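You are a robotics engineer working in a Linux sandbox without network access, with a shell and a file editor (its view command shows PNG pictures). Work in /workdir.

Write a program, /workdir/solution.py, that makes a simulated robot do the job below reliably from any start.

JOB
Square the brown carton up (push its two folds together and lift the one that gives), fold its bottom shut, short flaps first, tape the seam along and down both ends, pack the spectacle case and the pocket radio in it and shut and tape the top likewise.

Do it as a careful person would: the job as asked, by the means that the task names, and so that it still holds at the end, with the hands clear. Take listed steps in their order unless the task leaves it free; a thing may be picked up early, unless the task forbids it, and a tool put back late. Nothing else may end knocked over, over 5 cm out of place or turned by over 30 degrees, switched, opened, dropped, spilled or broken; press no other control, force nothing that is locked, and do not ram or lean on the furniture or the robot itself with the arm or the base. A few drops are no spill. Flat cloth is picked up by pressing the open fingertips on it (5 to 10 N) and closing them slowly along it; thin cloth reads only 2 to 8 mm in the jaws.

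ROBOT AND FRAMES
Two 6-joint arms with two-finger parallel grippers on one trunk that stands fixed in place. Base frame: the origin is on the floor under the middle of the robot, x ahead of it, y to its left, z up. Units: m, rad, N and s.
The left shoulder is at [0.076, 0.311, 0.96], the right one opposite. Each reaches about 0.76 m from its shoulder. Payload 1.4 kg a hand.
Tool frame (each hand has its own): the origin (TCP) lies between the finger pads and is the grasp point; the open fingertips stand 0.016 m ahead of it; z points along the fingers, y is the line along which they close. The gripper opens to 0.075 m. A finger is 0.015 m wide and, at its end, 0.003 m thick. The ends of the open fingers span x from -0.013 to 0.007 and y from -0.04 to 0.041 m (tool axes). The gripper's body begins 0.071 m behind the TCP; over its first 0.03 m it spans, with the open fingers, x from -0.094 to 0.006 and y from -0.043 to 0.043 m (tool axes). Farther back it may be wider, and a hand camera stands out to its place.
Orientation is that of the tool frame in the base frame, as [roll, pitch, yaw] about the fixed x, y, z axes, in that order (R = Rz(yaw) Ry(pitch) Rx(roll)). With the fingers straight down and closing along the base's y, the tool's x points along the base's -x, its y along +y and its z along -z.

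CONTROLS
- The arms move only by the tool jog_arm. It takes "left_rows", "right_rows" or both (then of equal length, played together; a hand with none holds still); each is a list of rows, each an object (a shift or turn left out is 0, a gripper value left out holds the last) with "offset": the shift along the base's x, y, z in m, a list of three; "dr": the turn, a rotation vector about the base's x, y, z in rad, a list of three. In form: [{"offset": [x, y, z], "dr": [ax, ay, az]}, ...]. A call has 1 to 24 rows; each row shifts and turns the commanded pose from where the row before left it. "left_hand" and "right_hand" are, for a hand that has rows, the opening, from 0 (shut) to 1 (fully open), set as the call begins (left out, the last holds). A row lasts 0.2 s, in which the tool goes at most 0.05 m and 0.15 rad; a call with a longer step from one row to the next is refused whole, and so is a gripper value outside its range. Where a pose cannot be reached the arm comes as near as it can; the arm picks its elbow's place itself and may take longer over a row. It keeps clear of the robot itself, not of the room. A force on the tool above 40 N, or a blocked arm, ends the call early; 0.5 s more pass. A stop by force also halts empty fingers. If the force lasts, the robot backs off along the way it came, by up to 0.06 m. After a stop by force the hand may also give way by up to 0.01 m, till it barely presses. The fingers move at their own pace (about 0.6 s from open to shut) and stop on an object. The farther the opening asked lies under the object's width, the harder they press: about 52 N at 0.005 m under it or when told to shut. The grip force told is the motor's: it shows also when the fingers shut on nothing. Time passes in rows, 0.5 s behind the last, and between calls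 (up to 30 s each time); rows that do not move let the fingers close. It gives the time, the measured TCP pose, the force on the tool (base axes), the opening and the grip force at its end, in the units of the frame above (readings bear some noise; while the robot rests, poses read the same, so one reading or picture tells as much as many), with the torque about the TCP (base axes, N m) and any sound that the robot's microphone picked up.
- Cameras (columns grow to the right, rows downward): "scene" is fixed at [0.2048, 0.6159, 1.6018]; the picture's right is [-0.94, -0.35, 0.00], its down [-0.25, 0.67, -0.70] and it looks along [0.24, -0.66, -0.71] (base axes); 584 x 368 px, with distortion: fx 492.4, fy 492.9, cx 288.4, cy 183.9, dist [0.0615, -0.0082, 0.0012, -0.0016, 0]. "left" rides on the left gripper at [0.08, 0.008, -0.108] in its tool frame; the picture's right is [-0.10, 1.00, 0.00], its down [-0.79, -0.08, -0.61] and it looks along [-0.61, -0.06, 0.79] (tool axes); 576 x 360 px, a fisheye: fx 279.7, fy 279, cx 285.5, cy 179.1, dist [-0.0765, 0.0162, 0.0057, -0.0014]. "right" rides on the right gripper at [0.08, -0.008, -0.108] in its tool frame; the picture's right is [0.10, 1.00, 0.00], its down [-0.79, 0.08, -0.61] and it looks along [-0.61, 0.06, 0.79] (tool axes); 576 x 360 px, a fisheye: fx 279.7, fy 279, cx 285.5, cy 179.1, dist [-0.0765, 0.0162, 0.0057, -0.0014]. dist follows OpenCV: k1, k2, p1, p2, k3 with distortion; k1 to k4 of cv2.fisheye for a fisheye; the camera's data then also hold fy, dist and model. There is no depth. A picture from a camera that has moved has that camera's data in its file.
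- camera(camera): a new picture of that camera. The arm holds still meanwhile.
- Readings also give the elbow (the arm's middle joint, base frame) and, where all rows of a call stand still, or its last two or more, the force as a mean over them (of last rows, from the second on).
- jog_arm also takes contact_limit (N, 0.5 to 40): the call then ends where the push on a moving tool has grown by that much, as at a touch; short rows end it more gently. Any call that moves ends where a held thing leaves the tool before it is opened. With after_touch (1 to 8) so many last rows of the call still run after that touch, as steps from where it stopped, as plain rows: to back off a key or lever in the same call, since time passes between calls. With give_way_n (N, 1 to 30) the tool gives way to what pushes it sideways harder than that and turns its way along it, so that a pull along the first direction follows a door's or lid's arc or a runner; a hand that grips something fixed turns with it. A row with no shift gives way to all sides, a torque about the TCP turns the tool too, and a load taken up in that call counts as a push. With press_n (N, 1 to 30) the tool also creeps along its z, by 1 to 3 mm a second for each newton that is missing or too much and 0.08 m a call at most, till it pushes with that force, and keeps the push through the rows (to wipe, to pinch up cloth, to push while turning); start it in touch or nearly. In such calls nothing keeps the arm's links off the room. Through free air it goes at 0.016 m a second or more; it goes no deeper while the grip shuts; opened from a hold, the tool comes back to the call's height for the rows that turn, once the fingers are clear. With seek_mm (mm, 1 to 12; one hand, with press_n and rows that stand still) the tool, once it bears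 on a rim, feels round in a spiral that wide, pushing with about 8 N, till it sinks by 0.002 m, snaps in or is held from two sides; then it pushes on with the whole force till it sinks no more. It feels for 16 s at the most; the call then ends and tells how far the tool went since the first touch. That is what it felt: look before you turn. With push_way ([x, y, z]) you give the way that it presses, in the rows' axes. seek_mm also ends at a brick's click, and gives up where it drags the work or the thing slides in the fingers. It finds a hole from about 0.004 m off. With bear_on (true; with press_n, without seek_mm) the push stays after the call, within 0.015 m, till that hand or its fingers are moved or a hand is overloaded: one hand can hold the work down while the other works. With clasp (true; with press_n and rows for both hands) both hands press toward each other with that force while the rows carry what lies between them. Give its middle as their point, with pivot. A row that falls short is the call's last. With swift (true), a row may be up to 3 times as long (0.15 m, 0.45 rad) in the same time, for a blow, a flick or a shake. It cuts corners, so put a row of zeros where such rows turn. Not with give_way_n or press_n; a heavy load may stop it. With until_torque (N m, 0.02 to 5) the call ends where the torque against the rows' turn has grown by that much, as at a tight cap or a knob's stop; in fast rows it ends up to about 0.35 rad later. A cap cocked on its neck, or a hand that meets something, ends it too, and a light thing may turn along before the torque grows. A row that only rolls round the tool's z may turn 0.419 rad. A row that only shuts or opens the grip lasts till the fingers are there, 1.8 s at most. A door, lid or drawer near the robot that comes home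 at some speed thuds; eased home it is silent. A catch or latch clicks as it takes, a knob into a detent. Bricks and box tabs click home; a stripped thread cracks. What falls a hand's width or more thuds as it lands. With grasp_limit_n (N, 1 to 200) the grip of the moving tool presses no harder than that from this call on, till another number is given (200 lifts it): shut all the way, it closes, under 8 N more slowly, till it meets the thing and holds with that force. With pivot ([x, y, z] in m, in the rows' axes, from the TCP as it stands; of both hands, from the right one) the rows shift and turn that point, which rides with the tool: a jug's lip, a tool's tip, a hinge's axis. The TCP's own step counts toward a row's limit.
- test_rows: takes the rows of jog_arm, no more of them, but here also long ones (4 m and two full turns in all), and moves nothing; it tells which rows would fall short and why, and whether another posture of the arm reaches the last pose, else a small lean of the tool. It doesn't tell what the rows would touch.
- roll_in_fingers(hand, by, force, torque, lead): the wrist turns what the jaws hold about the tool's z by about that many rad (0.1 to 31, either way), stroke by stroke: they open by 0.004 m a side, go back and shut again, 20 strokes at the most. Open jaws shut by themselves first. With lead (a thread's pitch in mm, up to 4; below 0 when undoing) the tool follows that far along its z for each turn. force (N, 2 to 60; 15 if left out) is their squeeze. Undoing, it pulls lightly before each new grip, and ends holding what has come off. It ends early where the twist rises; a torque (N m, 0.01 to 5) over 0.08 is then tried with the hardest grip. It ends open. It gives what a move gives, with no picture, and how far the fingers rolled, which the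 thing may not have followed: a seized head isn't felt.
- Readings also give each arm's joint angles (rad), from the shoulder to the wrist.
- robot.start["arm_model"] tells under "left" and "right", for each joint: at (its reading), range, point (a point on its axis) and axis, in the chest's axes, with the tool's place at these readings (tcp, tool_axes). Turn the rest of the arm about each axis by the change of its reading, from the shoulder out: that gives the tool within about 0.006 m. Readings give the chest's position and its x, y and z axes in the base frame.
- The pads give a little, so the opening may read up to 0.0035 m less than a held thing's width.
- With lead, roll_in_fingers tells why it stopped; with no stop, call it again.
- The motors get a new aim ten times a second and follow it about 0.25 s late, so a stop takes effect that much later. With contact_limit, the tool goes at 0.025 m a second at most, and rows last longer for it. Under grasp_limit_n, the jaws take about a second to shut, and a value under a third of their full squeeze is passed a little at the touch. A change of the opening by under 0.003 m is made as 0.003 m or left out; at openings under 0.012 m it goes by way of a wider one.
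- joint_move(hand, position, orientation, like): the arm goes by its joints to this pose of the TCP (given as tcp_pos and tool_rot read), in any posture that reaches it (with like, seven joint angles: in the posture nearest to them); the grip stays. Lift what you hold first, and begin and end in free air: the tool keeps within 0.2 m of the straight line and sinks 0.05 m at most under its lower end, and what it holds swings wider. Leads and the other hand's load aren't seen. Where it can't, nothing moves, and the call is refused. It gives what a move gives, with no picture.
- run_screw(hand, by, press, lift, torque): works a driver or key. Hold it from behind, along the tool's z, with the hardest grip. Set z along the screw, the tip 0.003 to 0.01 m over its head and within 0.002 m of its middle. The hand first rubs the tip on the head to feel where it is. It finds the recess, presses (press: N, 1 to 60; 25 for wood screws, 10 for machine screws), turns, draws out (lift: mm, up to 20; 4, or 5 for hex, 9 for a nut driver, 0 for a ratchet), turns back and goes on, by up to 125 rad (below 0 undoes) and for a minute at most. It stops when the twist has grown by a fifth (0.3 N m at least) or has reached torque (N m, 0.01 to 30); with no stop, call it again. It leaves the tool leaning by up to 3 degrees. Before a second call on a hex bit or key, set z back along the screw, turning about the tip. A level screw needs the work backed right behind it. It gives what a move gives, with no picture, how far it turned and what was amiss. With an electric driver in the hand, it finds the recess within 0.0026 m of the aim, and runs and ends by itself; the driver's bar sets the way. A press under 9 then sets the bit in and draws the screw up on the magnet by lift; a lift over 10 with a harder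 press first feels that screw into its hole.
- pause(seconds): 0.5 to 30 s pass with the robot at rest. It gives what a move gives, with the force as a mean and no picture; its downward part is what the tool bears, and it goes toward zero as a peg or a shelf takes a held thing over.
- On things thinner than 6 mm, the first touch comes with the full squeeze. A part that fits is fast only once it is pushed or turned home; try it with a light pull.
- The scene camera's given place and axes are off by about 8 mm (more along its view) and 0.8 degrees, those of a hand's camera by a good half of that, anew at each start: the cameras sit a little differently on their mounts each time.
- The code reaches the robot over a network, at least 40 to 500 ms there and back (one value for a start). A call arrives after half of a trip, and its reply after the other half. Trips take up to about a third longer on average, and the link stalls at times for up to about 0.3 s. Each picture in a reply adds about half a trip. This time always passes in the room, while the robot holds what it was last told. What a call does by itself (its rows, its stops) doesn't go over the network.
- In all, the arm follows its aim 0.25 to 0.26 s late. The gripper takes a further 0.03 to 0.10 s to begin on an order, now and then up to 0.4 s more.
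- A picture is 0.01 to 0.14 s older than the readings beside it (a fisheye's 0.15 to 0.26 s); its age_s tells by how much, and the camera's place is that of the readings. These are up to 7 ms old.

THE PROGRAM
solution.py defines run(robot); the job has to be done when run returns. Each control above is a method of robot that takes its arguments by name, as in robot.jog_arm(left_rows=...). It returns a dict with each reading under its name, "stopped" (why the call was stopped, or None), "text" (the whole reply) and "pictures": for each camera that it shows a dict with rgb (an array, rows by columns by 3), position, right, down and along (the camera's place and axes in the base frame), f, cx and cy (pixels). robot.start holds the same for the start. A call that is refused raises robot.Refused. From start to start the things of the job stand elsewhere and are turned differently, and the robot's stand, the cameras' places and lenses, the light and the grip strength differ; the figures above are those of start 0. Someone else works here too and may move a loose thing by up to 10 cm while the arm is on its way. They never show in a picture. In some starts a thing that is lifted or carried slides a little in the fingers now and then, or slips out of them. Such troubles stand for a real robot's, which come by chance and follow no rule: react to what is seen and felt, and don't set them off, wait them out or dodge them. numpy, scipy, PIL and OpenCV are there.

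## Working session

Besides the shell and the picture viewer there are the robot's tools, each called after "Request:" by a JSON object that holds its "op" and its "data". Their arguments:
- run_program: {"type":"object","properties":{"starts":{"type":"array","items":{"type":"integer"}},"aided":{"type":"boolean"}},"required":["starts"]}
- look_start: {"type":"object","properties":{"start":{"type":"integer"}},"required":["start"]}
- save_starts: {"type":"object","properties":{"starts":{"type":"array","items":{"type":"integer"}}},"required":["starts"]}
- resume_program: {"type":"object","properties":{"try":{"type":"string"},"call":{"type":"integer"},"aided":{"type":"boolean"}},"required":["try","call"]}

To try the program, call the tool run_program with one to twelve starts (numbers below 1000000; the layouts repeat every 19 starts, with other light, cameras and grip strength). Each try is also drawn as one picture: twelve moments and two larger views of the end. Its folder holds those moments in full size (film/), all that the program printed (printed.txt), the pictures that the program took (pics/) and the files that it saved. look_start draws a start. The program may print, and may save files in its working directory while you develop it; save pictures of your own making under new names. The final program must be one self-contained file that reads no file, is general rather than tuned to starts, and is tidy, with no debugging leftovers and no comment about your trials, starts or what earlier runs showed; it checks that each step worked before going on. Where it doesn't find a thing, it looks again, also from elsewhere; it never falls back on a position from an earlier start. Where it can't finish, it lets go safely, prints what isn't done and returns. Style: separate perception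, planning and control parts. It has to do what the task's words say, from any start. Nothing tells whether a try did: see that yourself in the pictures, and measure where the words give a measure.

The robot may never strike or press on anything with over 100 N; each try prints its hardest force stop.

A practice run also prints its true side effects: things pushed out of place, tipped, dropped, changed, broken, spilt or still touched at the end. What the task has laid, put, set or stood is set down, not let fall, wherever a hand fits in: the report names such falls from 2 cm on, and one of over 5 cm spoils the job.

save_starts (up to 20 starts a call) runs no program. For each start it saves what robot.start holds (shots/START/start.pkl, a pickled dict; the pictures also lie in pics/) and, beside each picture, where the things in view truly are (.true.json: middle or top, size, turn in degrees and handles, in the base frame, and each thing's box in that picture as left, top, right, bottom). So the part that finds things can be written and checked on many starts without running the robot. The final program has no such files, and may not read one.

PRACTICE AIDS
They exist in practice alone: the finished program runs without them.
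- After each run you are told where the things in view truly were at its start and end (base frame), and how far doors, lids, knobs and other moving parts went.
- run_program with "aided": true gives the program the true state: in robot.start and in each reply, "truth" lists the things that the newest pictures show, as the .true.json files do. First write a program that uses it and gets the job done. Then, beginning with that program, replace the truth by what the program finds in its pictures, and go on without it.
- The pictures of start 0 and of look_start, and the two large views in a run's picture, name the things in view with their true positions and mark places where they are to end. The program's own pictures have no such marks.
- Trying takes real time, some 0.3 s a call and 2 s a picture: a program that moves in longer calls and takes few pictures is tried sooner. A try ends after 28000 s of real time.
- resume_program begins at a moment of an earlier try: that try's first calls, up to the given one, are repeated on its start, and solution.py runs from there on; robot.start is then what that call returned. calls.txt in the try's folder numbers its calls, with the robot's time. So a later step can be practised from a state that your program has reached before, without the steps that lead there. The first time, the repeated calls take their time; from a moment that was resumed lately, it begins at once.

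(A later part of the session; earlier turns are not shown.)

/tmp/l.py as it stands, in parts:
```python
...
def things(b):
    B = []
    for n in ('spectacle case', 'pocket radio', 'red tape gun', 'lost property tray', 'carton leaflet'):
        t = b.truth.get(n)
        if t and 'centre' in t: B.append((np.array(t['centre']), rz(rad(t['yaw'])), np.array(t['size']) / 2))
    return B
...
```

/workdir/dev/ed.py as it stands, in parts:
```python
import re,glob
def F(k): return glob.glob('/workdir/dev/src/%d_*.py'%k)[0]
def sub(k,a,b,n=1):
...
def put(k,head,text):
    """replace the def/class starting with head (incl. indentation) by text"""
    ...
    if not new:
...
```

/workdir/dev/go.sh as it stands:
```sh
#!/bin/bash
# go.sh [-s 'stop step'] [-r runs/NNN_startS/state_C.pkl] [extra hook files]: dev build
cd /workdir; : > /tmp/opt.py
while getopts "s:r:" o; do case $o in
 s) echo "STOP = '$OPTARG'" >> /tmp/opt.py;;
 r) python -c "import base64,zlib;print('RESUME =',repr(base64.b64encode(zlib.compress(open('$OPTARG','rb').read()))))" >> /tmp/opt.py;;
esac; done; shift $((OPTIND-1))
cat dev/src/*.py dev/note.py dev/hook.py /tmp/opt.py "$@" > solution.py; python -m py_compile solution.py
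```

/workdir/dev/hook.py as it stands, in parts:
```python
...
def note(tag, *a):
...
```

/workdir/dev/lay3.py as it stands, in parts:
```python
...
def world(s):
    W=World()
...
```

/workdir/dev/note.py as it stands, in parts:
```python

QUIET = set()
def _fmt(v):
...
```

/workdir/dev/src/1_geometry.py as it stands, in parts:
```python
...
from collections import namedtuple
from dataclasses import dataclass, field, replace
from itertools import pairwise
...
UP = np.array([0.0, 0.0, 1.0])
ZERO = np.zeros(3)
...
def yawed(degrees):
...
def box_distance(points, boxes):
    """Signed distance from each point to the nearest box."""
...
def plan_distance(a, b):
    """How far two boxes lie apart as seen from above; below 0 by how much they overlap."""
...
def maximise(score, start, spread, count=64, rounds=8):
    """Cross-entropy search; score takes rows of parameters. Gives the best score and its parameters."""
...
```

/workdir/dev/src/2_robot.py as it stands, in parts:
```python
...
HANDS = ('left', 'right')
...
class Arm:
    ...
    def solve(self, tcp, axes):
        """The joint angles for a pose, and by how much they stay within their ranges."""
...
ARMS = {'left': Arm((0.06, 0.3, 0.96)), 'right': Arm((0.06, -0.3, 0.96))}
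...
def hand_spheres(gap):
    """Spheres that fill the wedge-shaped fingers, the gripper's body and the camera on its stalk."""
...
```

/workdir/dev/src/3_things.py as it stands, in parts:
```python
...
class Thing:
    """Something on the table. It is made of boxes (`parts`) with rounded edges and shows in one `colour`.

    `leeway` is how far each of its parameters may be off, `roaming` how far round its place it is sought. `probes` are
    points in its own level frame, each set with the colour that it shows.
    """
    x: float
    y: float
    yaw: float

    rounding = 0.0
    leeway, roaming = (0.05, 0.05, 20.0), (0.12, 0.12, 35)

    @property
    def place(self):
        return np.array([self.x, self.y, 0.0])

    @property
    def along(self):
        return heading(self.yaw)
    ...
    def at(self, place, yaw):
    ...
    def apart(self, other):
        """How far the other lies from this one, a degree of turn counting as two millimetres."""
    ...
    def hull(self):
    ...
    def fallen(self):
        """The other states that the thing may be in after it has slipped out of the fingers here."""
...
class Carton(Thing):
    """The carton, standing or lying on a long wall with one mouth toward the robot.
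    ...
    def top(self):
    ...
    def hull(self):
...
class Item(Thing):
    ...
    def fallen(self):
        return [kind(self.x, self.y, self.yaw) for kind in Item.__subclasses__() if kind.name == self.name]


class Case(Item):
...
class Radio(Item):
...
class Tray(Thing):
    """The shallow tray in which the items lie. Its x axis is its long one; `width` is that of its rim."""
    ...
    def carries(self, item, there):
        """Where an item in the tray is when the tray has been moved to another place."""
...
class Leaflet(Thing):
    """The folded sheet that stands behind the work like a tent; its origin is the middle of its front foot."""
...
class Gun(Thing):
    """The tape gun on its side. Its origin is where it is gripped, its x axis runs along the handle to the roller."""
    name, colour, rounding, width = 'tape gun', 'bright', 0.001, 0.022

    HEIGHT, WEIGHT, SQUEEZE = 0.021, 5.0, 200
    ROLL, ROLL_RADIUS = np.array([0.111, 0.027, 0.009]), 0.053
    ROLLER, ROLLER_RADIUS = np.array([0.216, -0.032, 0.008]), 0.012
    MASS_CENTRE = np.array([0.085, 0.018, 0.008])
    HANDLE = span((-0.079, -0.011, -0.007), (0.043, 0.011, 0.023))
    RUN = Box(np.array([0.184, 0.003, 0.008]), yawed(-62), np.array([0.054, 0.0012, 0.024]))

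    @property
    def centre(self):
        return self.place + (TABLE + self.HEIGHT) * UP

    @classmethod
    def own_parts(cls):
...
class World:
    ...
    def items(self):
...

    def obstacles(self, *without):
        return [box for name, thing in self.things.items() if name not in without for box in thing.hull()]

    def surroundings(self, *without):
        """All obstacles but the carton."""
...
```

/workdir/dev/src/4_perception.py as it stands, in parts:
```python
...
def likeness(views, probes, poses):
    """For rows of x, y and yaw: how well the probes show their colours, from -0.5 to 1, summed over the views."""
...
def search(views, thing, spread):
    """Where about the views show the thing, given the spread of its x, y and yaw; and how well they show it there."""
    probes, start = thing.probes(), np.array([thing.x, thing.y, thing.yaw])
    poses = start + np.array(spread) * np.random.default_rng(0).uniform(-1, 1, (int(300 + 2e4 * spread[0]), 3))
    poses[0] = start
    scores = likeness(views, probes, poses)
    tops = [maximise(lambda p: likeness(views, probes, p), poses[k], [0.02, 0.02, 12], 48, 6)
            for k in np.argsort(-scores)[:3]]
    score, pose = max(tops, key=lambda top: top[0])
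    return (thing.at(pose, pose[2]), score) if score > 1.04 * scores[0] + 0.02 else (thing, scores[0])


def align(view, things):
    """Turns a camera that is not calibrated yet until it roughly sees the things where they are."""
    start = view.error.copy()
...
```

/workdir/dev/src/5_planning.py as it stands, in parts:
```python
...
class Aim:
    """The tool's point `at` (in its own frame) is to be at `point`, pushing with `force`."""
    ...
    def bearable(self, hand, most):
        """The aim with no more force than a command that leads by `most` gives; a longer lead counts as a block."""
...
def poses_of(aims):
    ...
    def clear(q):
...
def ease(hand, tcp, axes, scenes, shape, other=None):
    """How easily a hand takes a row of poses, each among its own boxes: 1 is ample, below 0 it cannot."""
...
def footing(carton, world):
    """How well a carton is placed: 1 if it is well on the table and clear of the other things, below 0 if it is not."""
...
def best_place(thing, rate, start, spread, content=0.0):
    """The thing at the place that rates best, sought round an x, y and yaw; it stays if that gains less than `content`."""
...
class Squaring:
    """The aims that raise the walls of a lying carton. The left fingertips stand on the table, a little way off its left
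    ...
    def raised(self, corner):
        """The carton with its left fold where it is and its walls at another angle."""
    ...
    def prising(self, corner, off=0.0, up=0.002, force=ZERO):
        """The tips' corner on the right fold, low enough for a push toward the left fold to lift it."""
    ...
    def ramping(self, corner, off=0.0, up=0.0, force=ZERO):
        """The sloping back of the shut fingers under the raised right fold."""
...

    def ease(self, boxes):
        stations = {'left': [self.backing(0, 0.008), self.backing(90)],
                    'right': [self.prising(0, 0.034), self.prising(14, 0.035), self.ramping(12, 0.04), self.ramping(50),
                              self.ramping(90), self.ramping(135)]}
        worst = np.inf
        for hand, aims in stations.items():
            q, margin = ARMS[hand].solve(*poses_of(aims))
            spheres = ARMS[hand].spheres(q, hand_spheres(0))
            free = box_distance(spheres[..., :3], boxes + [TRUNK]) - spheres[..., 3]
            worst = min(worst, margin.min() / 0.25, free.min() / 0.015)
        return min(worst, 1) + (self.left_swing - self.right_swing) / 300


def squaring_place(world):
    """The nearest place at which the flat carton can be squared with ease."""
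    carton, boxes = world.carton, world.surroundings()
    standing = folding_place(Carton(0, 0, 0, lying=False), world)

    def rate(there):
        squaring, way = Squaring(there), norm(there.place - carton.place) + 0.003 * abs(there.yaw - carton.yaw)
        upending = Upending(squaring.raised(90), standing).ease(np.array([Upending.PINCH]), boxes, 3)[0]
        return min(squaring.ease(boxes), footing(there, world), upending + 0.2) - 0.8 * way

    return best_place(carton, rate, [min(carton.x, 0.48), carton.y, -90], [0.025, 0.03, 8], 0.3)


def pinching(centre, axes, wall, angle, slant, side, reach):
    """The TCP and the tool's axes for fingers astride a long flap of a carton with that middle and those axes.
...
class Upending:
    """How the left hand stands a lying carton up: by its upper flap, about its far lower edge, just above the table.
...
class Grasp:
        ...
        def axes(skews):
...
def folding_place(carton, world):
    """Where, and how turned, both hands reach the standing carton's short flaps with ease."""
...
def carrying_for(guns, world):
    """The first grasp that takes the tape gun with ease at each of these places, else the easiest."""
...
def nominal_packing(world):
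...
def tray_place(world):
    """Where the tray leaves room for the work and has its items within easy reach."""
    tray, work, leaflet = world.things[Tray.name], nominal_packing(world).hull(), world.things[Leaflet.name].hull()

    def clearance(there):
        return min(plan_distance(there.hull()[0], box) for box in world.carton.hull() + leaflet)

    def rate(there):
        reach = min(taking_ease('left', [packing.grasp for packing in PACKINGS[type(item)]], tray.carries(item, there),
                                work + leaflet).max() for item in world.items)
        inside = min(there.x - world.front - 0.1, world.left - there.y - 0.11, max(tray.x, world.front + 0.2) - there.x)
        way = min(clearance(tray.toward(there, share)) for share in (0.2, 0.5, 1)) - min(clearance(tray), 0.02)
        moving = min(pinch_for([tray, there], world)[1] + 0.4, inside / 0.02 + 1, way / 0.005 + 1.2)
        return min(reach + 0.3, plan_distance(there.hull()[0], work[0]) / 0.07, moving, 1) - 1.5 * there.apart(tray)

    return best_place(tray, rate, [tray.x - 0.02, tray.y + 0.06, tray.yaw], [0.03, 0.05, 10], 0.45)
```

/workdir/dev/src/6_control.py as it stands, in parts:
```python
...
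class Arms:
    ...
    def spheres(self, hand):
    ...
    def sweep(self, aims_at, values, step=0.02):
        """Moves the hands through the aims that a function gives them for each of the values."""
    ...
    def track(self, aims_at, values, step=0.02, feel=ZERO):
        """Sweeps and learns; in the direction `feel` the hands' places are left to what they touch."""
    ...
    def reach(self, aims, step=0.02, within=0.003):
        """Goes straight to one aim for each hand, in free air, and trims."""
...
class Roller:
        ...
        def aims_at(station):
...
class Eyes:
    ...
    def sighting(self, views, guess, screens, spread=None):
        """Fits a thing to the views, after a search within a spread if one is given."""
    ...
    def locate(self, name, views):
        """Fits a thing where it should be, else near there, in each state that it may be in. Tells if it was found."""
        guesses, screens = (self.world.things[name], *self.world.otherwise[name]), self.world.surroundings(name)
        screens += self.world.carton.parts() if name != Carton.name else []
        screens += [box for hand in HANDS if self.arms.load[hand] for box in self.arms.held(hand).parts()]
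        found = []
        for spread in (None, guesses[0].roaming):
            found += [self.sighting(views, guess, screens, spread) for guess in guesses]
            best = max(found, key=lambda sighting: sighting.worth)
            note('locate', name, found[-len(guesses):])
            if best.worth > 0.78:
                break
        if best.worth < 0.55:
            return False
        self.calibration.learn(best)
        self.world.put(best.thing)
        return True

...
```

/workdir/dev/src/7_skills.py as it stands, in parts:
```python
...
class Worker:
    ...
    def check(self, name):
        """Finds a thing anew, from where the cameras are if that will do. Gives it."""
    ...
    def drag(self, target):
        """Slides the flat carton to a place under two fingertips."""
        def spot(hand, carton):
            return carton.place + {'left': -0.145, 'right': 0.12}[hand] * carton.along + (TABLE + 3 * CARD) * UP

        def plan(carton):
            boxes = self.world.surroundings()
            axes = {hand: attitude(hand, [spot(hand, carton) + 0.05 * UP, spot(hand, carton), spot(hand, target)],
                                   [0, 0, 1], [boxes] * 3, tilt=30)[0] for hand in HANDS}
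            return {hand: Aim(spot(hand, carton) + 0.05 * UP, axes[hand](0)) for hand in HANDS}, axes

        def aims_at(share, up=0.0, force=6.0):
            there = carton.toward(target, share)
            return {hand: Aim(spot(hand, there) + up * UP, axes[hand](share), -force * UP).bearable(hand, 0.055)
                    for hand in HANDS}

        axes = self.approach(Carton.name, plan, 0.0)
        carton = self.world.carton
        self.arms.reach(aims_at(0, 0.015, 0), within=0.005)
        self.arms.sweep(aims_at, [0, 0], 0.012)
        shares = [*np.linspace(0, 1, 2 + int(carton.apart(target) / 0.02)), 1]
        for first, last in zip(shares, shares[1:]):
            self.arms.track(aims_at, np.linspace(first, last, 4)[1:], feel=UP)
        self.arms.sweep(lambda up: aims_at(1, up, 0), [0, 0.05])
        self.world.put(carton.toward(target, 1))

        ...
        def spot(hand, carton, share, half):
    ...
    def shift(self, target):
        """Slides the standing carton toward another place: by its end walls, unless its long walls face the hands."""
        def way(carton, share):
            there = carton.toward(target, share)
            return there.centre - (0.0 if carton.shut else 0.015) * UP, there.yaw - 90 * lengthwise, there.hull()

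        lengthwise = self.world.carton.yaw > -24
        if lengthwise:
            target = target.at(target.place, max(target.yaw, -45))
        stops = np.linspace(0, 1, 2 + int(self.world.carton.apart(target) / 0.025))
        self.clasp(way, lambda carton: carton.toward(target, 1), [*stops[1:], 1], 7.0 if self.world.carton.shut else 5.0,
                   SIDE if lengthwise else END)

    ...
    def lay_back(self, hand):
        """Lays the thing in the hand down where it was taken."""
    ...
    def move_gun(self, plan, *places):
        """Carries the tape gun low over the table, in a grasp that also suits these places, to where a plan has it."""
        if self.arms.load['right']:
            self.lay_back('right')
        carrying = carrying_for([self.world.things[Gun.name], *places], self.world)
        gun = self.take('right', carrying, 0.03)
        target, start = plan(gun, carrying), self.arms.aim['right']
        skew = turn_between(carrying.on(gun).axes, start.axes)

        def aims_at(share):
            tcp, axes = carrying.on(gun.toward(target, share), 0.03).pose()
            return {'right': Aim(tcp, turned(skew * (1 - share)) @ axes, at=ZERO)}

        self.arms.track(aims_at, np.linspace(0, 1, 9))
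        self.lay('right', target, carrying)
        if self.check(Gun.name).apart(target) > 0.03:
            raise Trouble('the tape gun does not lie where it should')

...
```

```bash
cd /workdir/dev; cat > /tmp/e.py <<'EOF'
from ed import *
sub(7,'''        self.arms.sweep(aims_at, [0, 0], 0.012)
        shares''','''        errors = self.arms.sweep(aims_at, [0, 0], 0.012)
        note('drag', 0, *errors.values())
        shares''')
sub(7,'''            self.arms.track(aims_at, np.linspace(first, last, 4)[1:], feel=UP)
        self.arms.sweep(lambda up: aims_at(1, up, 0), [0, 0.05])
''','''            errors = self.arms.track(aims_at, np.linspace(first, last, 4)[1:], feel=UP)
            note('drag', last, *errors.values())
        errors = self.arms.sweep(lambda up: aims_at(1, up, 0), [0])
        note('drag', 'unloaded', *errors.values())
        errors = self.arms.sweep(lambda up: aims_at(1, up, 0), [0.05])
        note('drag', 'up', *errors.values())
''')
sub(4,'''    score, pose = max(tops, key=lambda top: top[0])
    return (thing.at''','''    score, pose = max(tops, key=lambda top: top[0])
    yaws = pose[2] + spread[2] * np.linspace(-1, 1, 61)
    spun = np.column_stack([(pose + yawed(pose[2]) @ thing.HUB - yawed(yaws) @ thing.HUB)[:, :2], yaws])
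    score, pose = maximise(lambda p: likeness(views, probes, p), spun[np.argmax(likeness(views, probes, spun))],
                           [0.008, 0.008, 4], 48, 4)
    return (thing.at''')
sub(3,'''    `leeway` is how far each of its parameters may be off, `roaming` how far round its place it is sought. `probes` are
    points in its own level frame, each set with the colour that it shows.
''','''    `leeway` is how far each of its parameters may be off, `roaming` how far round its place it is sought. `probes` are
    points in its own level frame, each set with the colour that it shows; `HUB` is the middle of the most striking.
''')
sub(3,"    rounding = 0.0\n    leeway","    HUB, rounding = ZERO, 0.0\n    leeway")
sub(3,"    MASS_CENTRE = np.array([0.085, 0.018, 0.008])\n","    MASS_CENTRE, HUB, roaming = np.array([0.085, 0.018, 0.008]), ROLL, (0.15, 0.15, 180)\n")
EOF
PYTHONPATH=. python /tmp/e.py; cd ..; sed -n '/^def maximise/,/^def /p' dev/src/1_geometry.py | grep trials; grep -n "def yawed" -A4 dev/src/1_geometry.py; cat dev/lay3.py; cat dev/dry.sh;  sed -n '/STEP standing it bottom/,/STEP folding the bottom/p' runs/082_start24/detail.txt | grep -v "^upend " | cut -c1-160
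```

```text
        trials = mean + spread * rng.normal(size=(count, len(mean)))
        trials[0] = best[1]
        scores = score(trials)
        best = (scores[elite[0]], trials[elite[0]])
        mean, spread = trials[elite].mean(0), 0.7 * trials[elite].std(0) + 0.3 * spread
68:def yawed(degrees):
69-    return about(2, np.radians(degrees))
70-
71-
72-def turned(vector):
exec(open('/workdir/dev/off.py').read())
L=pickle.load(open('layouts.pkl','rb'))
K={'carton':lambda *a:Carton(*a,corner=2.0),'tape gun':Gun,'spectacle case':Case,'pocket radio':Radio,'tray':Tray,'leaflet':Leaflet}
def world(s):
    W=World()
    for k,v in L[s].items():
        if k in('front','left'): setattr(W,k,v)
        else: W.put(K[k](*v))
    return W
def px(p): return (int(130+ (-p[1]-0.2)*200), int(190-(p[0]-0.1)*200))
def sketch(W,label,extra=()):
    I=np.full((200,260,3),255,np.uint8); cv2.line(I,px((W.front,.5)),px((W.front,-.9)),(0,0,0)); cv2.putText(I,label,(2,12),0,.45,(0,0,0))
    for h in HANDS: cv2.circle(I,px(ARMS[h].base+[.04,0,0]),3,(0,0,255),-1)
    for t,col in [(t,(90,90,90)) for t in W.things.values()]+list(extra):
        for b in t.hull():
            P=b.centre+np.array([[a,c,d] for a in(-1,1) for c in(-1,1) for d in (-1,1)])*b.half@b.axes.T
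            cv2.polylines(I,[cv2.convexHull(np.array([px(p) for p in P]))],True,col)
    return I
def sheet(S,name,cols=5):
    S=S+[0*S[0]+255]*(-len(S)%cols); cv2.imwrite(name,np.vstack([np.hstack(S[i:i+cols]) for i in range(0,len(S),cols)]))
#!/bin/bash
cd /workdir/dev; a=(); b=(); i=0; for s in "$@"; do if ((i++%2)); then b+=($s); else a+=($s); fi; done
export OMP_NUM_THREADS=1 OPENBLAS_NUM_THREADS=1
python dry.py ${a[@]} > /tmp/d1.txt 2>&1 & python dry.py ${b[@]} > /tmp/d2.txt 2>&1; wait
cat /tmp/d1.txt /tmp/d2.txt | sed 's/attitude left /L/; s/attitude right /R/; s/ place//; s/^ *//' | grep -v '^[LR]1\.[0-9]*$' | uniq | tr '\n' ';' | sed 's/=====/\n=====/g'; echo
STEP standing it bottom up
#65 t=124 standing it bottom up
place folding_place 0.939 (0.44 -0.132 -80) 0.628
place upending_place 0.527 (0.481 -0.0301 -73.9) -0.139
attitude left 1.32 [0 0 0]
attitude right 1.32 [0 0 0]
  #71 look ok 0.93/5.0 C(0.475 0.017 -83.1 ly c89.8 [0, 1, 2, 0]) ERR 5 3 z0.814 y-1.0 t0 c=90 b:0/-0/0/0 t:1/-0/-/0
clasp 0 0.111 [0 -2 3] [0 2 1]
clasp 0 0.111 [1 -2 2] [2 -1 -1]
clasp 0.5 0.109 [10 1 5] [-6 2 -2]
clasp 1 0.109 [7 2 4] [-2 -1 -3]
clasp 1 0.11 [1 0 1] [1 -2 -2]
  #83 look ok 0.90/5.1,0.90/5.1 C(0.493 -0.030 -78.9 ly c70.5 [0, 1, 3, 0]) ERR 4 3 z0.809 y-0.5 t0 c=70 b:0/-0/0/0 t:1/-0/-/0
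upending 0.389 (56.3 -0.459 18)
  #91 look ok 0.95/4.8 C(0.491 -0.030 -78.4 ly c70.4 [1, 1, 2, 0]) ERR 3 4 z0.809 y-0.0 t0 c=70 b:0/-0/0/0 t:1/-0/0/0
  #108 look ok 0.91/4.6,0.31/5.3,0.26/6.0 C(0.447 -0.149 -81.6 up c79.4 [0, -2, -2, 1]) ERR 4 3 z0.856 y-0.3 t90 c=78 b:-0/-0/0/-0 t:1/-0/1/0
STEP folding the bottom shut
```

```bash
cd /workdir/dev; cat > /tmp/e.py <<'EOF'
from ed import *
put(5,'def squaring_place','''
def squaring_place(world):
    """The nearest place at which the flat carton can be squared and stood up with ease, even if it lies a little off."""
    carton, boxes = world.carton, world.surroundings()
    standing = folding_place(Carton(0, 0, 0, lying=False), world)

    def rate(there):
        squarings = [Squaring(there.at(there.place + [0.006 * way, 0, 0], there.yaw - 2.5 * way)) for way in (-1, 1)]
        upending = Upending(Squaring(there).raised(90), standing).ease(np.array([Upending.PINCH]), boxes, 3)[0]
        eases = [squaring.ease(boxes) for squaring in squarings]
        return min(*eases, footing(there, world) + 0.3, upending + 0.2, 0.9) - 0.8 * there.apart(carton)

    return best_place(carton, rate, [0.47, np.clip(carton.y, -0.2, -0.12), -97], [0.03, 0.03, 8], 0.3)
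''')
EOF
PYTHONPATH=. python /tmp/e.py; cat > /tmp/t.py <<'EOF'
exec(open('/workdir/dev/lay3.py').read())
out=[]
def note(tag,*a):
    if tag=='place' and a[0]=='squaring_place': out.append('%.2f %s (now %.2f)'%(a[1],_fmt(a[2]),a[3]))
for s in map(int,sys.argv[1:]):
    W=world(s); t=time.time(); out.clear(); T=W.things['tray']; tp=tray_place(W)
    if tp is not T:
        for it in W.items: W.put(T.carries(it,tp))
        W.put(tp)
    t=time.time(); c=squaring_place(W)
    print(s,_fmt(W.carton)[:22],'tray',_fmt(T)[4:],'->'+_fmt(tp)[4:] if tp is not T else '','gun',_fmt(W.things['tape gun'])[4:],'|',*out,'stay' if c is W.carton else '','%.0fs'%(time.time()-t),flush=True)
EOF
export OMP_NUM_THREADS=1 OPENBLAS_NUM_THREADS=1; python /tmp/t.py 0 1 2 3 4 5 6 7 8 9 > /tmp/o1 & python /tmp/t.py 10 11 12 13 14 15 16 17 18 > /tmp/o2; wait; cat /tmp/o1 /tmp/o2
```

```text
0 C(0.481 -0.155 -121.0  tray (0.496 0.218 88.0)  gun (0.421 -0.607 -3.0) | 0.84 (0.505 -0.2 -95.8) (now -3.69)  2s
1 C(0.510 -0.261 -93.0 l tray (0.583 0.065 20.0) ->(0.579 0.160 27.6) gun (0.517 -0.677 30.0) | 0.88 (0.495 -0.25 -87.1) (now 0.61) stay 2s
2 C(0.531 -0.240 -109.0  tray (0.565 0.099 106.0)  gun (0.494 -0.598 9.0) | 0.29 (0.459 -0.251 -86.9) (now -3.60)  2s
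3 C(0.495 -0.341 -79.0 l tray (0.381 0.013 -85.0) ->(0.362 0.177 -77.8) gun (0.403 -0.676 -8.0) | 0.82 (0.46 -0.25 -91.7) (now -1.87)  2s
4 C(0.535 -0.248 -100.0  tray (0.582 0.112 184.0)  gun (0.517 -0.610 29.0) | 0.75 (0.469 -0.282 -87.2) (now -1.71)  2s
5 C(0.519 -0.052 -77.0 l tray (0.562 0.267 168.0)  gun (0.474 -0.520 0.0) | 0.77 (0.533 -0.166 -93) (now -0.16)  2s
6 C(0.475 -0.275 -82.0 l tray (0.485 0.150 187.0)  gun (0.427 -0.672 5.0) | 0.88 (0.477 -0.257 -89) (now 0.58)  2s
7 C(0.472 -0.254 -89.0 l tray (0.551 0.113 -53.0)  gun (0.448 -0.585 -6.0) | 0.21 (0.436 -0.27 -94.8) (now -0.84)  2s
8 C(0.475 -0.060 -93.0 l tray (0.568 0.258 -17.0)  gun (0.442 -0.487 -15.0) | 0.77 (0.509 -0.191 -96.3) (now -1.36)  2s
9 C(0.425 -0.176 -86.0 l tray (0.477 0.249 217.0)  gun (0.386 -0.522 -11.0) | 0.81 (0.462 -0.23 -101) (now -0.43)  2s
10 C(0.398 -0.198 -107.6  tray (0.450 0.166 26.8)  gun (0.417 -0.540 22.3) | 0.65 (0.433 -0.201 -109) (now 0.38) stay 2s
11 C(0.506 -0.131 -87.3 l tray (0.575 0.276 22.1)  gun (0.494 -0.516 3.6) | 0.86 (0.514 -0.184 -87.4) (now 0.52)  2s
12 C(0.532 -0.282 -92.4 l tray (0.485 0.091 26.9) ->(0.470 0.170 12.4) gun (0.457 -0.668 -7.4) | 0.86 (0.508 -0.245 -85.3) (now -0.45)  2s
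13 C(0.454 -0.306 -107.0  tray (0.458 0.138 -65.4) ->(0.443 0.198 -75.4) gun (0.400 -0.650 9.3) | 0.85 (0.459 -0.255 -92.2) (now -1.45)  2s
14 C(0.497 -0.164 -77.3 l tray (0.496 0.164 -0.9)  gun (0.453 -0.690 7.0) | 0.85 (0.485 -0.224 -82.4) (now -1.43)  2s
15 C(0.536 -0.339 -84.9 l tray (0.564 0.049 43.1) ->(0.563 0.165 32.1) gun (0.467 -0.704 9.3) | 0.82 (0.484 -0.26 -83.7) (now -2.18)  2s
16 C(0.485 -0.175 -98.7 l tray (0.583 0.184 -87.5) ->(0.559 0.185 -72.7) gun (0.460 -0.605 22.3) | 0.86 (0.481 -0.224 -97) (now -0.05)  2s
17 C(0.502 -0.169 -69.2 l tray (0.552 0.149 9.2)  gun (0.440 -0.580 5.5) | 0.79 (0.448 -0.249 -102) (now -1.31)  2s
18 C(0.475 -0.238 -77.8 l tray (0.464 0.207 20.1)  gun (0.442 -0.645 24.3) | 0.89 (0.478 -0.237 -84.9) (now -0.07)  2s
```

```bash
cd /workdir/dev; cat > /tmp/t.py <<'EOF'
exec(open('/workdir/dev/lay3.py').read())
QUIET|={'place'}
for s in (2,7):
    w=world(s); boxes=w.surroundings(); c=w.carton; standing=folding_place(Carton(0,0,0,lying=False),w); print(s,_fmt(w.things),w.front)
    for yaw in (-80,-90,-100):
      for x in (0.43,0.46,0.49):
        print('  ',yaw,x,end=' ')
        for y in (-0.29,-0.26,-0.23,-0.2):
            t=c.at((x,y),yaw); q=Squaring(t)
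            print('| %4.1f %4.1f %4.1f %4.1f'%(q.ease(boxes),q.ease(w.surroundings('leaflet')),min(footing(t,w),1),Upending(q.raised(90),standing).ease(np.array([Upending.PINCH]),boxes,3)[0]),end=' ')
        print()
EOF
python /tmp/t.py; cd ..; dev/go.sh -s 'folding the bottom'
```

```text
2 C(0.531 -0.240 -109.0 ly c2.0 [0, 0, 0, 0]) tape(0.494 -0.598 9.0) spec(0.527 0.088 108.0) pock(0.605 0.111 104.0) tray(0.565 0.099 106.0) leaf(0.838 -0.173 -69.8) 0.3440000000000002
   -80 0.43 |  0.3  0.3  1.0 -0.8 |  0.2  0.2  1.0 -0.8 |  0.2  0.2 -0.0 -0.8 |  0.9  0.9 -0.5 -0.8 
   -80 0.46 |  0.5  0.5  1.0 -0.3 | -0.3 -0.3  1.0 -0.3 | -0.2 -0.2 -0.0 -0.3 |  0.5  0.5 -1.7 -0.3 
   -80 0.49 | -0.4 -0.4  1.0  0.7 | -0.2 -0.2  1.0  0.7 | -0.3 -0.3  0.3  0.7 | -0.0 -0.0 -1.4  0.7 
   -90 0.43 |  0.9  0.9  1.0 -0.3 |  0.6  0.6  1.0 -0.3 |  0.4  0.4  0.7 -0.3 |  0.1  0.1 -0.9 -0.3 
   -90 0.46 |  0.3  0.3  1.0  0.6 |  0.4  0.4  1.0  0.6 |  0.0  0.0  0.7  0.6 | -0.3 -0.3 -0.9  0.6 
   -90 0.49 |  0.3  0.3  1.0  1.1 | -0.3 -0.3  1.0  1.1 | -0.6 -0.6  0.7  0.9 | -0.5 -0.5 -0.9  0.7 
   -100 0.43 |  0.3  0.3  1.0  0.6 |  0.2  0.2  1.0  0.6 | -0.3 -0.3  1.0  0.5 | -0.3 -0.3 -0.2  0.3 
   -100 0.46 |  0.1  0.1  0.8  1.0 | -0.2 -0.2  1.0  0.8 | -0.6 -0.6  1.0  0.7 | -1.0 -1.0 -0.5  0.5 
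   -100 0.49 |  0.0  0.0  0.5  1.1 | -0.2 -0.2  1.0  1.0 | -0.7 -0.7  0.8  0.8 | -1.2 -1.2 -0.8  0.6 
7 C(0.472 -0.254 -89.0 ly c2.0 [0, 0, 0, 0]) tape(0.448 -0.585 -6.0) spec(0.583 0.137 -51.0) pock(0.518 0.088 -55.0) tray(0.551 0.113 -53.0) leaf(0.681 -0.272 -86.2) 0.29600000000000015
   -80 0.43 |  0.3  0.3  1.0 -0.8 |  0.6  0.6  1.0 -0.8 | -0.3 -0.3  1.0 -0.8 | -0.2 -0.2  0.6 -0.8 
   -80 0.46 |  0.2  0.2  1.0 -0.3 |  0.7  0.7  1.0 -0.3 | -0.3 -0.3  0.3 -0.3 | -0.5 -0.5 -0.7 -0.3 
   -80 0.49 | -1.0 -1.0  1.0  0.7 | -0.3 -0.3  1.0  0.7 | -1.0 -1.0  0.3  0.7 | -1.0 -1.0 -1.4  0.7 
   -90 0.43 |  0.9  0.9  1.0 -0.3 |  0.9  0.9  1.0 -0.3 | -0.1 -0.1  1.0 -0.3 | -1.0 -1.0 -0.3 -0.3 
   -90 0.46 |  0.6  0.6  1.0  0.6 |  0.1  0.1  1.0  0.6 | -1.0 -1.0  1.0  0.6 | -1.4 -1.4 -0.6  0.6 
   -90 0.49 | -0.2 -0.2  1.0  1.1 | -0.6 -0.6  1.0  1.1 | -1.3 -1.3  1.0  0.9 | -1.3 -1.3 -0.6  0.7 
   -100 0.43 |  0.7  0.7  1.0  0.6 |  0.1  0.1  1.0  0.6 | -1.1 -1.1  1.0  0.5 | -1.2 -1.2  0.4  0.3 
   -100 0.46 |  0.9  0.9  1.0  1.0 | -0.7 -0.7  1.0  0.8 | -1.3 -1.3  1.0  0.7 | -1.6 -1.6  0.1  0.5 
   -100 0.49 |  0.0  0.0  1.0  1.1 | -0.2 -0.2  1.0  1.0 | -1.3 -1.3  1.0  0.8 | -1.5 -1.5 -0.2  0.6 
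```

Request:
{"op": "run_program", "data": {"starts": [29,26], "aided": true}}

```text
start 29: the program ran to its end; ended at 152 s after 87 calls; force stops 0; side effects: none; picture: runs/086_start29/film.png
truly, at the start (base frame, m): brown carton middle [0.413, -0.128, 0.737], turned -108.0 degrees; spectacle case middle [0.457, 0.122, 0.757], turned 118.0 degrees; brown carton inside top [0.375, -0.116, 0.813], turned -108.0 degrees; pocket radio middle [0.42, 0.196, 0.77], turned -156.0 degrees; brown carton right bottom flap middle [0.281, -0.28, 0.739], turned to -0.0 degrees (shut 90.0, open 0.0); brown carton right wall middle [0.357, -0.304, 0.739], turned to 2.0 degrees (shut 90.0, open 0.0); red tape gun middle [0.469, -0.496, 0.764], turned 22.0 degrees; brown carton back bottom flap middle [0.288, -0.245, 0.746], turned to 0.0 degrees (shut 90.0, open 0.0); brown carton back wall middle [0.368, -0.27, 0.746], turned to 178.0 degrees (shut 90.0, open 0.0); brown carton back top flap middle [0.447, -0.296, 0.746], turned to 0.0 degrees (shut 90.0, open 0.0); lost property tray middle [0.439, 0.158, 0.742], turned 116.0 degrees
truly, at the end (base frame, m): brown carton middle [0.341, -0.141, 0.856], turned -80.0 degrees; spectacle case middle [0.458, 0.127, 0.757], turned 118.0 degrees; pocket radio middle [0.422, 0.2, 0.77], turned -156.0 degrees; brown carton back bottom flap middle [0.495, -0.147, 0.94], turned to -1.5 degrees (shut 90.0, open 0.0); brown carton left bottom flap middle [0.4, -0.035, 0.936], turned to 1.4 degrees (shut 90.0, open 0.0); brown carton back wall middle [0.494, -0.147, 0.856], turned to 102.2 degrees (shut 90.0, open 0.0); brown carton front bottom flap middle [0.341, -0.141, 0.94], turned to 0.1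 degrees (shut 90.0, open 0.0); brown carton left wall middle [0.4, -0.034, 0.856], turned to 77.8 degrees (shut 90.0, open 0.0); brown carton right bottom flap middle [0.436, -0.255, 0.936], turned to -0.0 degrees (shut 90.0, open 0.0); brown carton right wall middle [0.436, -0.254, 0.856], turned to 77.8 degrees (shut 90.0, open 0.0); brown carton back top flap middle [0.494, -0.147, 0.773], turned to 0.1 degrees (shut 90.0, open 0.0); brown carton left top flap middle [0.4, -0.034, 0.777], turned to 0.0 degrees (shut 90.0, open 0.0); brown carton front top flap middle [0.342, -0.141, 0.773], turned to 1.4 degrees (shut 90.0, open 0.0); brown carton right top flap middle [0.436, -0.254, 0.777], turned to 0.1 degrees (shut 90.0, open 0.0); red tape gun middle [0.469, -0.496, 0.764], turned 22.0 degrees; carton leaflet middle [0.796, -0.141, 0.868], turned -97.0 degrees
truly, parts that move: brown carton right bottom flap turns from 90 (shut) to 0 (open) degrees: -0 at the start, -0 to -0 on the way, -0 at the end; brown carton right wall turns from 90 (shut) to 0 (open) degrees: 2 at the start, 2 to 135 on the way, 77.8 at the end; brown carton back bottom flap turns from 90 (shut) to 0 (open) degrees: 0 at the start, -7.6 to 0 on the way, -1.5 at the end; brown carton back wall turns from 90 (shut) to 0 (open) degrees: 178 at the start, 45 to 178 on the way, 102.2 at the end; brown carton back top flap turns from 90 (shut) to 0 (open) degrees: 0 at the start, 0 to 0.1 on the way, 0.1 at the end; brown carton left bottom flap turns from 90 (shut) to 0 (open) degrees: 0 at the start, 0 to 2.7 on the way, 1.4 at the end; brown carton left wall turns from 90 (shut) to 0 (open) degrees: 2 at the start, 2 to 135 on the way, 77.8 at the end; brown carton front bottom flap turns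 from 90 (shut) to 0 (open) degrees: 0 at the start, 0 to 0.1 on the way, 0.1 at the end
#0 finding the    #6 survey True cart ERR 7 -2 z0.741 y0.1 t0 c=2 tape ERR 11 -4 z0.764 y0.4 t0  pock ERR 7 -1 z0.770 y0.2 t0  spec ERR 6 -1 z0.757 y-0.5 t0  tray ERR 6 0 z0.742 y1.5 t0 
#6 making room #6 squaring the #45 standing it  #87 folding the  end #87 t=151 cpu=19

start 26: the program ran to its end; ended at 187 s after 88 calls; force stops 0; side effects: none; picture: runs/086_start26/film.png
truly, at the start (base frame, m): brown carton middle [0.471, -0.179, 0.737], turned -89.0 degrees; spectacle case middle [0.583, 0.137, 0.757], turned -141.0 degrees; brown carton inside top [0.431, -0.18, 0.813], turned -89.0 degrees; pocket radio middle [0.518, 0.088, 0.77], turned -55.0 degrees; brown carton back bottom flap middle [0.39, -0.33, 0.746], turned to 0.0 degrees (shut 90.0, open 0.0); brown carton back wall middle [0.474, -0.329, 0.746], turned to 178.0 degrees (shut 90.0, open 0.0); red tape gun middle [0.524, -0.575, 0.764], turned -6.0 degrees; brown carton front bottom flap middle [0.387, -0.18, 0.737], turned to 0.0 degrees (shut 90.0, open 0.0); brown carton back top flap middle [0.557, -0.327, 0.746], turned to 0.0 degrees (shut 90.0, open 0.0)
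truly, at the end (base frame, m): brown carton middle [0.344, -0.146, 0.856], turned -80.0 degrees; spectacle case middle [0.583, 0.137, 0.757], turned -141.0 degrees; pocket radio middle [0.523, 0.102, 0.77], turned -53.0 degrees; brown carton back bottom flap middle [0.496, -0.122, 0.94], turned to -0.7 degrees (shut 90.0, open 0.0); brown carton left bottom flap middle [0.4, -0.024, 0.936], turned to -0.0 degrees (shut 90.0, open 0.0); brown carton back wall middle [0.496, -0.123, 0.856], turned to 91.7 degrees (shut 90.0, open 0.0); brown carton right bottom flap middle [0.44, -0.244, 0.936], turned to -0.0 degrees (shut 90.0, open 0.0); brown carton front bottom flap middle [0.344, -0.146, 0.94], turned to 0.0 degrees (shut 90.0, open 0.0); brown carton left wall middle [0.4, -0.024, 0.856], turned to 88.3 degrees (shut 90.0, open 0.0); brown carton right wall middle [0.44, -0.244, 0.856], turned to 88.3 degrees (shut 90.0, open 0.0); brown carton right top flap middle [0.439, -0.244, 0.777], turned to -0.0 degrees (shut 90.0, open 0.0); brown carton back top flap middle [0.495, -0.123, 0.773], turned to 0.2 degrees (shut 90.0, open 0.0); brown carton left top flap middle [0.4, -0.024, 0.777], turned to -0.0 degrees (shut 90.0, open 0.0); brown carton front top flap middle [0.345, -0.146, 0.773], turned to 1.4 degrees (shut 90.0, open 0.0); red tape gun middle [0.524, -0.575, 0.764], turned -6.0 degrees; lost property tray middle [0.551, 0.113, 0.742], turned -143.0 degrees
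truly, parts that move: brown carton back bottom flap turns from 90 (shut) to 0 (open) degrees: 0 at the start, -8.7 to 0 on the way, -0.7 at the end; brown carton back wall turns from 90 (shut) to 0 (open) degrees: 178 at the start, 45 to 178 on the way, 91.7 at the end; brown carton front bottom flap turns from 90 (shut) to 0 (open) degrees: 0 at the start, 0 to 0.1 on the way, 0 at the end; brown carton back top flap turns from 90 (shut) to 0 (open) degrees: 0 at the start, 0 to 0.2 on the way, 0.2 at the end; brown carton left bottom flap turns from 90 (shut) to 0 (open) degrees: 0 at the start, 0 to 0 on the way, -0 at the end; brown carton left wall turns from 90 (shut) to 0 (open) degrees: 2 at the start, 2 to 135 on the way, 88.3 at the end; brown carton left top flap turns from 90 (shut) to 0 (open) degrees: 0 at the start, 0 to 0 on the way, -0 at the end; brown carton front top flap turns from 90 (shut) to 0 (open) degrees: 0 at the start, 0 to 4.6 on the way, 1.4 at the end
#0 finding the    #6 survey True cart ERR -0 -3 z0.742 y-0.1 t0 c=2 tape ERR 2 -6 z0.764 y0.4 t0  pock ERR 1 -0 z0.770 y1.5 t0  spec ERR 2 1 z0.757 y0.3 t0  tray ERR 1 -0 z0.742 y2.3 t0 
#6 making room #6 squaring the drag 0 [-8 7 -3] [-4 0 5]
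drag 0.5 [2 13 -3] [15 4 6]
drag 1 [6 7 -3] [7 -2 6]
drag 1 [5 6 -3] [3 -2 5]
drag unloaded [1 -6 2] [-2 -2 7]
drag up [-8 -15 -7] [-20 5 -4]
#64 standing it  #88 folding the  end #88 t=185 cpu=22
```

```bash
cd /workdir/dev; cat > /tmp/e.py <<'EOF'
from ed import *
sub(7,'''        errors = self.arms.sweep(aims_at, [0, 0], 0.012)
        note('drag', 0, *errors.values())
''','''        landed = {hand: error * [1, 1, 0] for hand, error in self.arms.track(aims_at, [0, 0], 0.012, UP).items()}
        note('drag', 0, *landed.values())
''')
sub(7,'''            return {hand: Aim(spot(hand, there) + up * UP, axes[hand](share), -force * UP).bearable(hand, 0.055)
                    for hand in HANDS}
''','''            points = {hand: spot(hand, there) + landed[hand] + up * UP for hand in HANDS}
            return {hand: Aim(points[hand], axes[hand](share), -force * UP).bearable(hand, 0.055) for hand in HANDS}
''')
sub(7,'''        carton = self.world.carton
        self.arms.reach(aims_at(0, 0.015, 0), within=0.005)''','''        carton, landed = self.world.carton, dict.fromkeys(HANDS, ZERO)
        self.arms.reach(aims_at(0, 0.015, 0), within=0.005)''')
sub(7,'''        errors = self.arms.sweep(lambda up: aims_at(1, up, 0), [0])
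        note('drag', 'unloaded', *errors.values())
        errors = self.arms.sweep(lambda up: aims_at(1, up, 0), [0.05])
        note('drag', 'up', *errors.values())
''','''        self.arms.sweep(lambda up: aims_at(1, up, 0), [0, 0.05])
''')
sub(7,'''        """Slides the standing carton toward another place: by its end walls, unless its long walls face the hands."""''',
'''        """Slides the squared carton toward another place: by its end walls, unless its long walls face the hands.

        An open carton is taken low, where the push neither topples nor shears it.
        """''')
sub(7,"there.centre - (0.0 if carton.shut else 0.015) * UP,","there.centre - (0.0 if carton.shut else 0.052 if carton.lying else 0.015) * UP,")
sub(7,'''            self.lay_back('right')
        carrying = carrying_for([self.world.things[Gun.name], *places], self.world)''','''            self.lay_back('right')
        carrying = carrying_for([self.check(Gun.name), *places], self.world)''')
sub(6,'''        found = []
        for spread in (None, guesses[0].roaming):
            found += [self.sighting(views, guess, screens, spread) for guess in guesses]
''','''        found = []
        for guesses, spread in ((guesses, None), (dict.fromkeys([*guesses, *guesses[0].fallen()]), guesses[0].roaming)):
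            found += [self.sighting(views, guess, screens, spread) for guess in guesses]
''')
sub(3,'''        return [kind(self.x, self.y, self.yaw) for kind''','''        return [kind(self.x, self.y, self.yaw) for kind''')
sub(3,'''    def obstacles(self, *without):
        return [box for name, thing in self.things.items() if name not in without for box in thing.hull()]
''','''    def without(self, *names):
        world = copy(self)
        world.things = {name: thing for name, thing in self.things.items() if name not in names}
        return world

    def obstacles(self, *without):
        return [box for thing in self.without(*without).things.values() for box in thing.hull()]
''')
sub(1,"from dataclasses","from copy import copy\nfrom dataclasses")
sub(5,'''    def ease(self, boxes):
        stations = {'left': [self.backing(0, 0.008), self.backing(90)],
                    'right': [self.prising(0, 0.034), self.prising(14, 0.035), self.ramping(12, 0.04), self.ramping(50),
                              self.ramping(90), self.ramping(135)]}
        worst = np.inf
        for hand, aims in stations.items():
            q, margin = ARMS[hand].solve(*poses_of(aims))
''','''    def postures(self, hand):
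        """A hand's joint angles at some stations of the work, and how far they are from its limits."""
        if hand == 'left':
            return ARMS[hand].solve(*poses_of([self.backing(0, 0.008), self.backing(90)]))
        aims = [self.prising(0, 0.034), self.prising(14, 0.035), self.ramping(12, 0.04), *map(self.ramping, (50, 90, 135))]
        return ARMS[hand].solve(*poses_of(aims))

    def ease(self, boxes):
        worst = np.inf
        for hand in HANDS:
            q, margin = self.postures(hand)
''')
sub(5,'''    tray, work, leaflet = world.things[Tray.name], nominal_packing(world).hull(), world.things[Leaflet.name].hull()
''','''    tray, work, leaflet = world.things[Tray.name], nominal_packing(world).hull(), world.things[Leaflet.name].hull()
    squaring = Squaring(squaring_place(world.without(Tray.name, Case.name, Radio.name)))
    backing = ARMS['left'].spheres(squaring.postures('left')[0], hand_spheres(0))
''')
sub(5,'''        return min(reach + 0.3, plan_distance(there.hull()[0], work[0]) / 0.07, moving, 1) - 1.5 * there.apart(tray)
''','''        laden = there.hull() + [box for item in world.items for box in tray.carries(item, there).hull()]
        free = min((box_distance(backing[..., :3], laden) - backing[..., 3]).min() / 0.04 + 0.4,
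                   plan_distance(there.hull()[0], work[0]) / 0.07)
        return min(reach + 0.3, free, moving, 1) - 1.5 * there.apart(tray)
''')
EOF
PYTHONPATH=. python /tmp/e.py; cat > /tmp/t.py <<'EOF'
exec(open('/workdir/dev/lay3.py').read())
out=[]
def note(tag,*a):
    if tag=='place' and a[0] in('squaring_place','tray_place'): out.append('%.2f %s (now %.2f)'%(a[1],_fmt(a[2]),a[3]))
for s in map(int,sys.argv[1:]):
    W=world(s); t=time.time(); out.clear(); T=W.things['tray']; tp=tray_place(W)
    if tp is not T:
        for it in W.items: W.put(T.carries(it,tp))
        W.put(tp)
    c=squaring_place(W)
    print(s,'tray',_fmt(T)[4:],'MOVE' if tp is not T else '',out[1],'|',out[2],'stay' if c is W.carton else '','%.0fs'%(time.time()-t),flush=True)
EOF
export OMP_NUM_THREADS=1 OPENBLAS_NUM_THREADS=1; python /tmp/t.py 0 1 2 3 4 5 6 7 8 9 > /tmp/o1 2>&1 & python /tmp/t.py 10 11 12 13 14 15 16 17 18 > /tmp/o2 2>&1; wait; cat /tmp/o1 /tmp/o2
```

```text
0 tray (0.496 0.218 88.0)  0.99 (0.493 0.215 90.5) (now 0.75) | 0.84 (0.505 -0.2 -95.8) (now -3.69)  7s
1 tray (0.583 0.065 20.0) MOVE 0.85 (0.579 0.16 27.6) (now -1.02) | 0.88 (0.495 -0.25 -87.1) (now 0.61) stay 7s
2 tray (0.565 0.099 106.0) MOVE 0.85 (0.553 0.196 104) (now 0.23) | 0.86 (0.497 -0.226 -96.1) (now -3.60)  9s
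3 tray (0.381 0.013 -85.0) MOVE 0.75 (0.362 0.177 -77.8) (now -2.67) | 0.82 (0.46 -0.25 -91.7) (now -1.87)  9s
4 tray (0.582 0.112 184.0) MOVE 0.89 (0.559 0.184 187) (now 0.26) | 0.87 (0.517 -0.225 -92.3) (now -1.71)  8s
5 tray (0.562 0.267 168.0)  1.00 (0.561 0.27 168) (now 1.00) | 0.77 (0.533 -0.166 -93) (now -0.16)  7s
6 tray (0.485 0.150 187.0)  0.98 (0.483 0.165 186) (now 0.78) | 0.88 (0.477 -0.257 -89) (now 0.58)  8s
7 tray (0.551 0.113 -53.0) MOVE 0.85 (0.54 0.208 -66) (now -0.04) | 0.88 (0.463 -0.24 -99.4) (now 0.29)  8s
8 tray (0.568 0.258 -17.0)  1.00 (0.568 0.258 -17.3) (now 1.00) | 0.77 (0.509 -0.191 -96.3) (now -1.36)  8s
9 tray (0.477 0.249 217.0)  1.00 (0.477 0.249 217) (now 1.00) | 0.81 (0.462 -0.23 -101) (now -0.43)  8s
10 tray (0.450 0.166 26.8)  0.98 (0.443 0.179 24.3) (now 0.68) | 0.65 (0.433 -0.201 -109) (now 0.38) stay 7s
11 tray (0.575 0.276 22.1)  1.00 (0.575 0.276 21.8) (now 1.00) | 0.86 (0.514 -0.184 -87.4) (now 0.52)  7s
12 tray (0.485 0.091 26.9) MOVE 0.87 (0.47 0.17 12.4) (now -0.38) | 0.86 (0.508 -0.245 -85.3) (now -0.45)  9s
13 tray (0.458 0.138 -65.4) MOVE 0.90 (0.443 0.198 -75.4) (now -0.00) | 0.85 (0.459 -0.255 -92.2) (now -1.45)  10s
14 tray (0.496 0.164 -0.9) MOVE 0.90 (0.493 0.228 1.75) (now -0.04) | 0.89 (0.496 -0.172 -79.9) (now 0.90) stay 8s
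15 tray (0.564 0.049 43.1) MOVE 0.82 (0.563 0.165 32.1) (now -1.55) | 0.82 (0.484 -0.26 -83.7) (now -2.18)  7s
16 tray (0.583 0.184 -87.5) MOVE 0.89 (0.527 0.232 -77.7) (now -1.12) | 0.87 (0.496 -0.187 -85.1) (now 0.67) stay 8s
17 tray (0.552 0.149 9.2) MOVE 0.89 (0.528 0.222 8.84) (now 0.25) | 0.86 (0.515 -0.19 -93.3) (now -1.31)  8s
18 tray (0.464 0.207 20.1)  1.00 (0.463 0.207 19.9) (now 1.00) | 0.89 (0.478 -0.237 -84.9) (now -0.07)  8s
```

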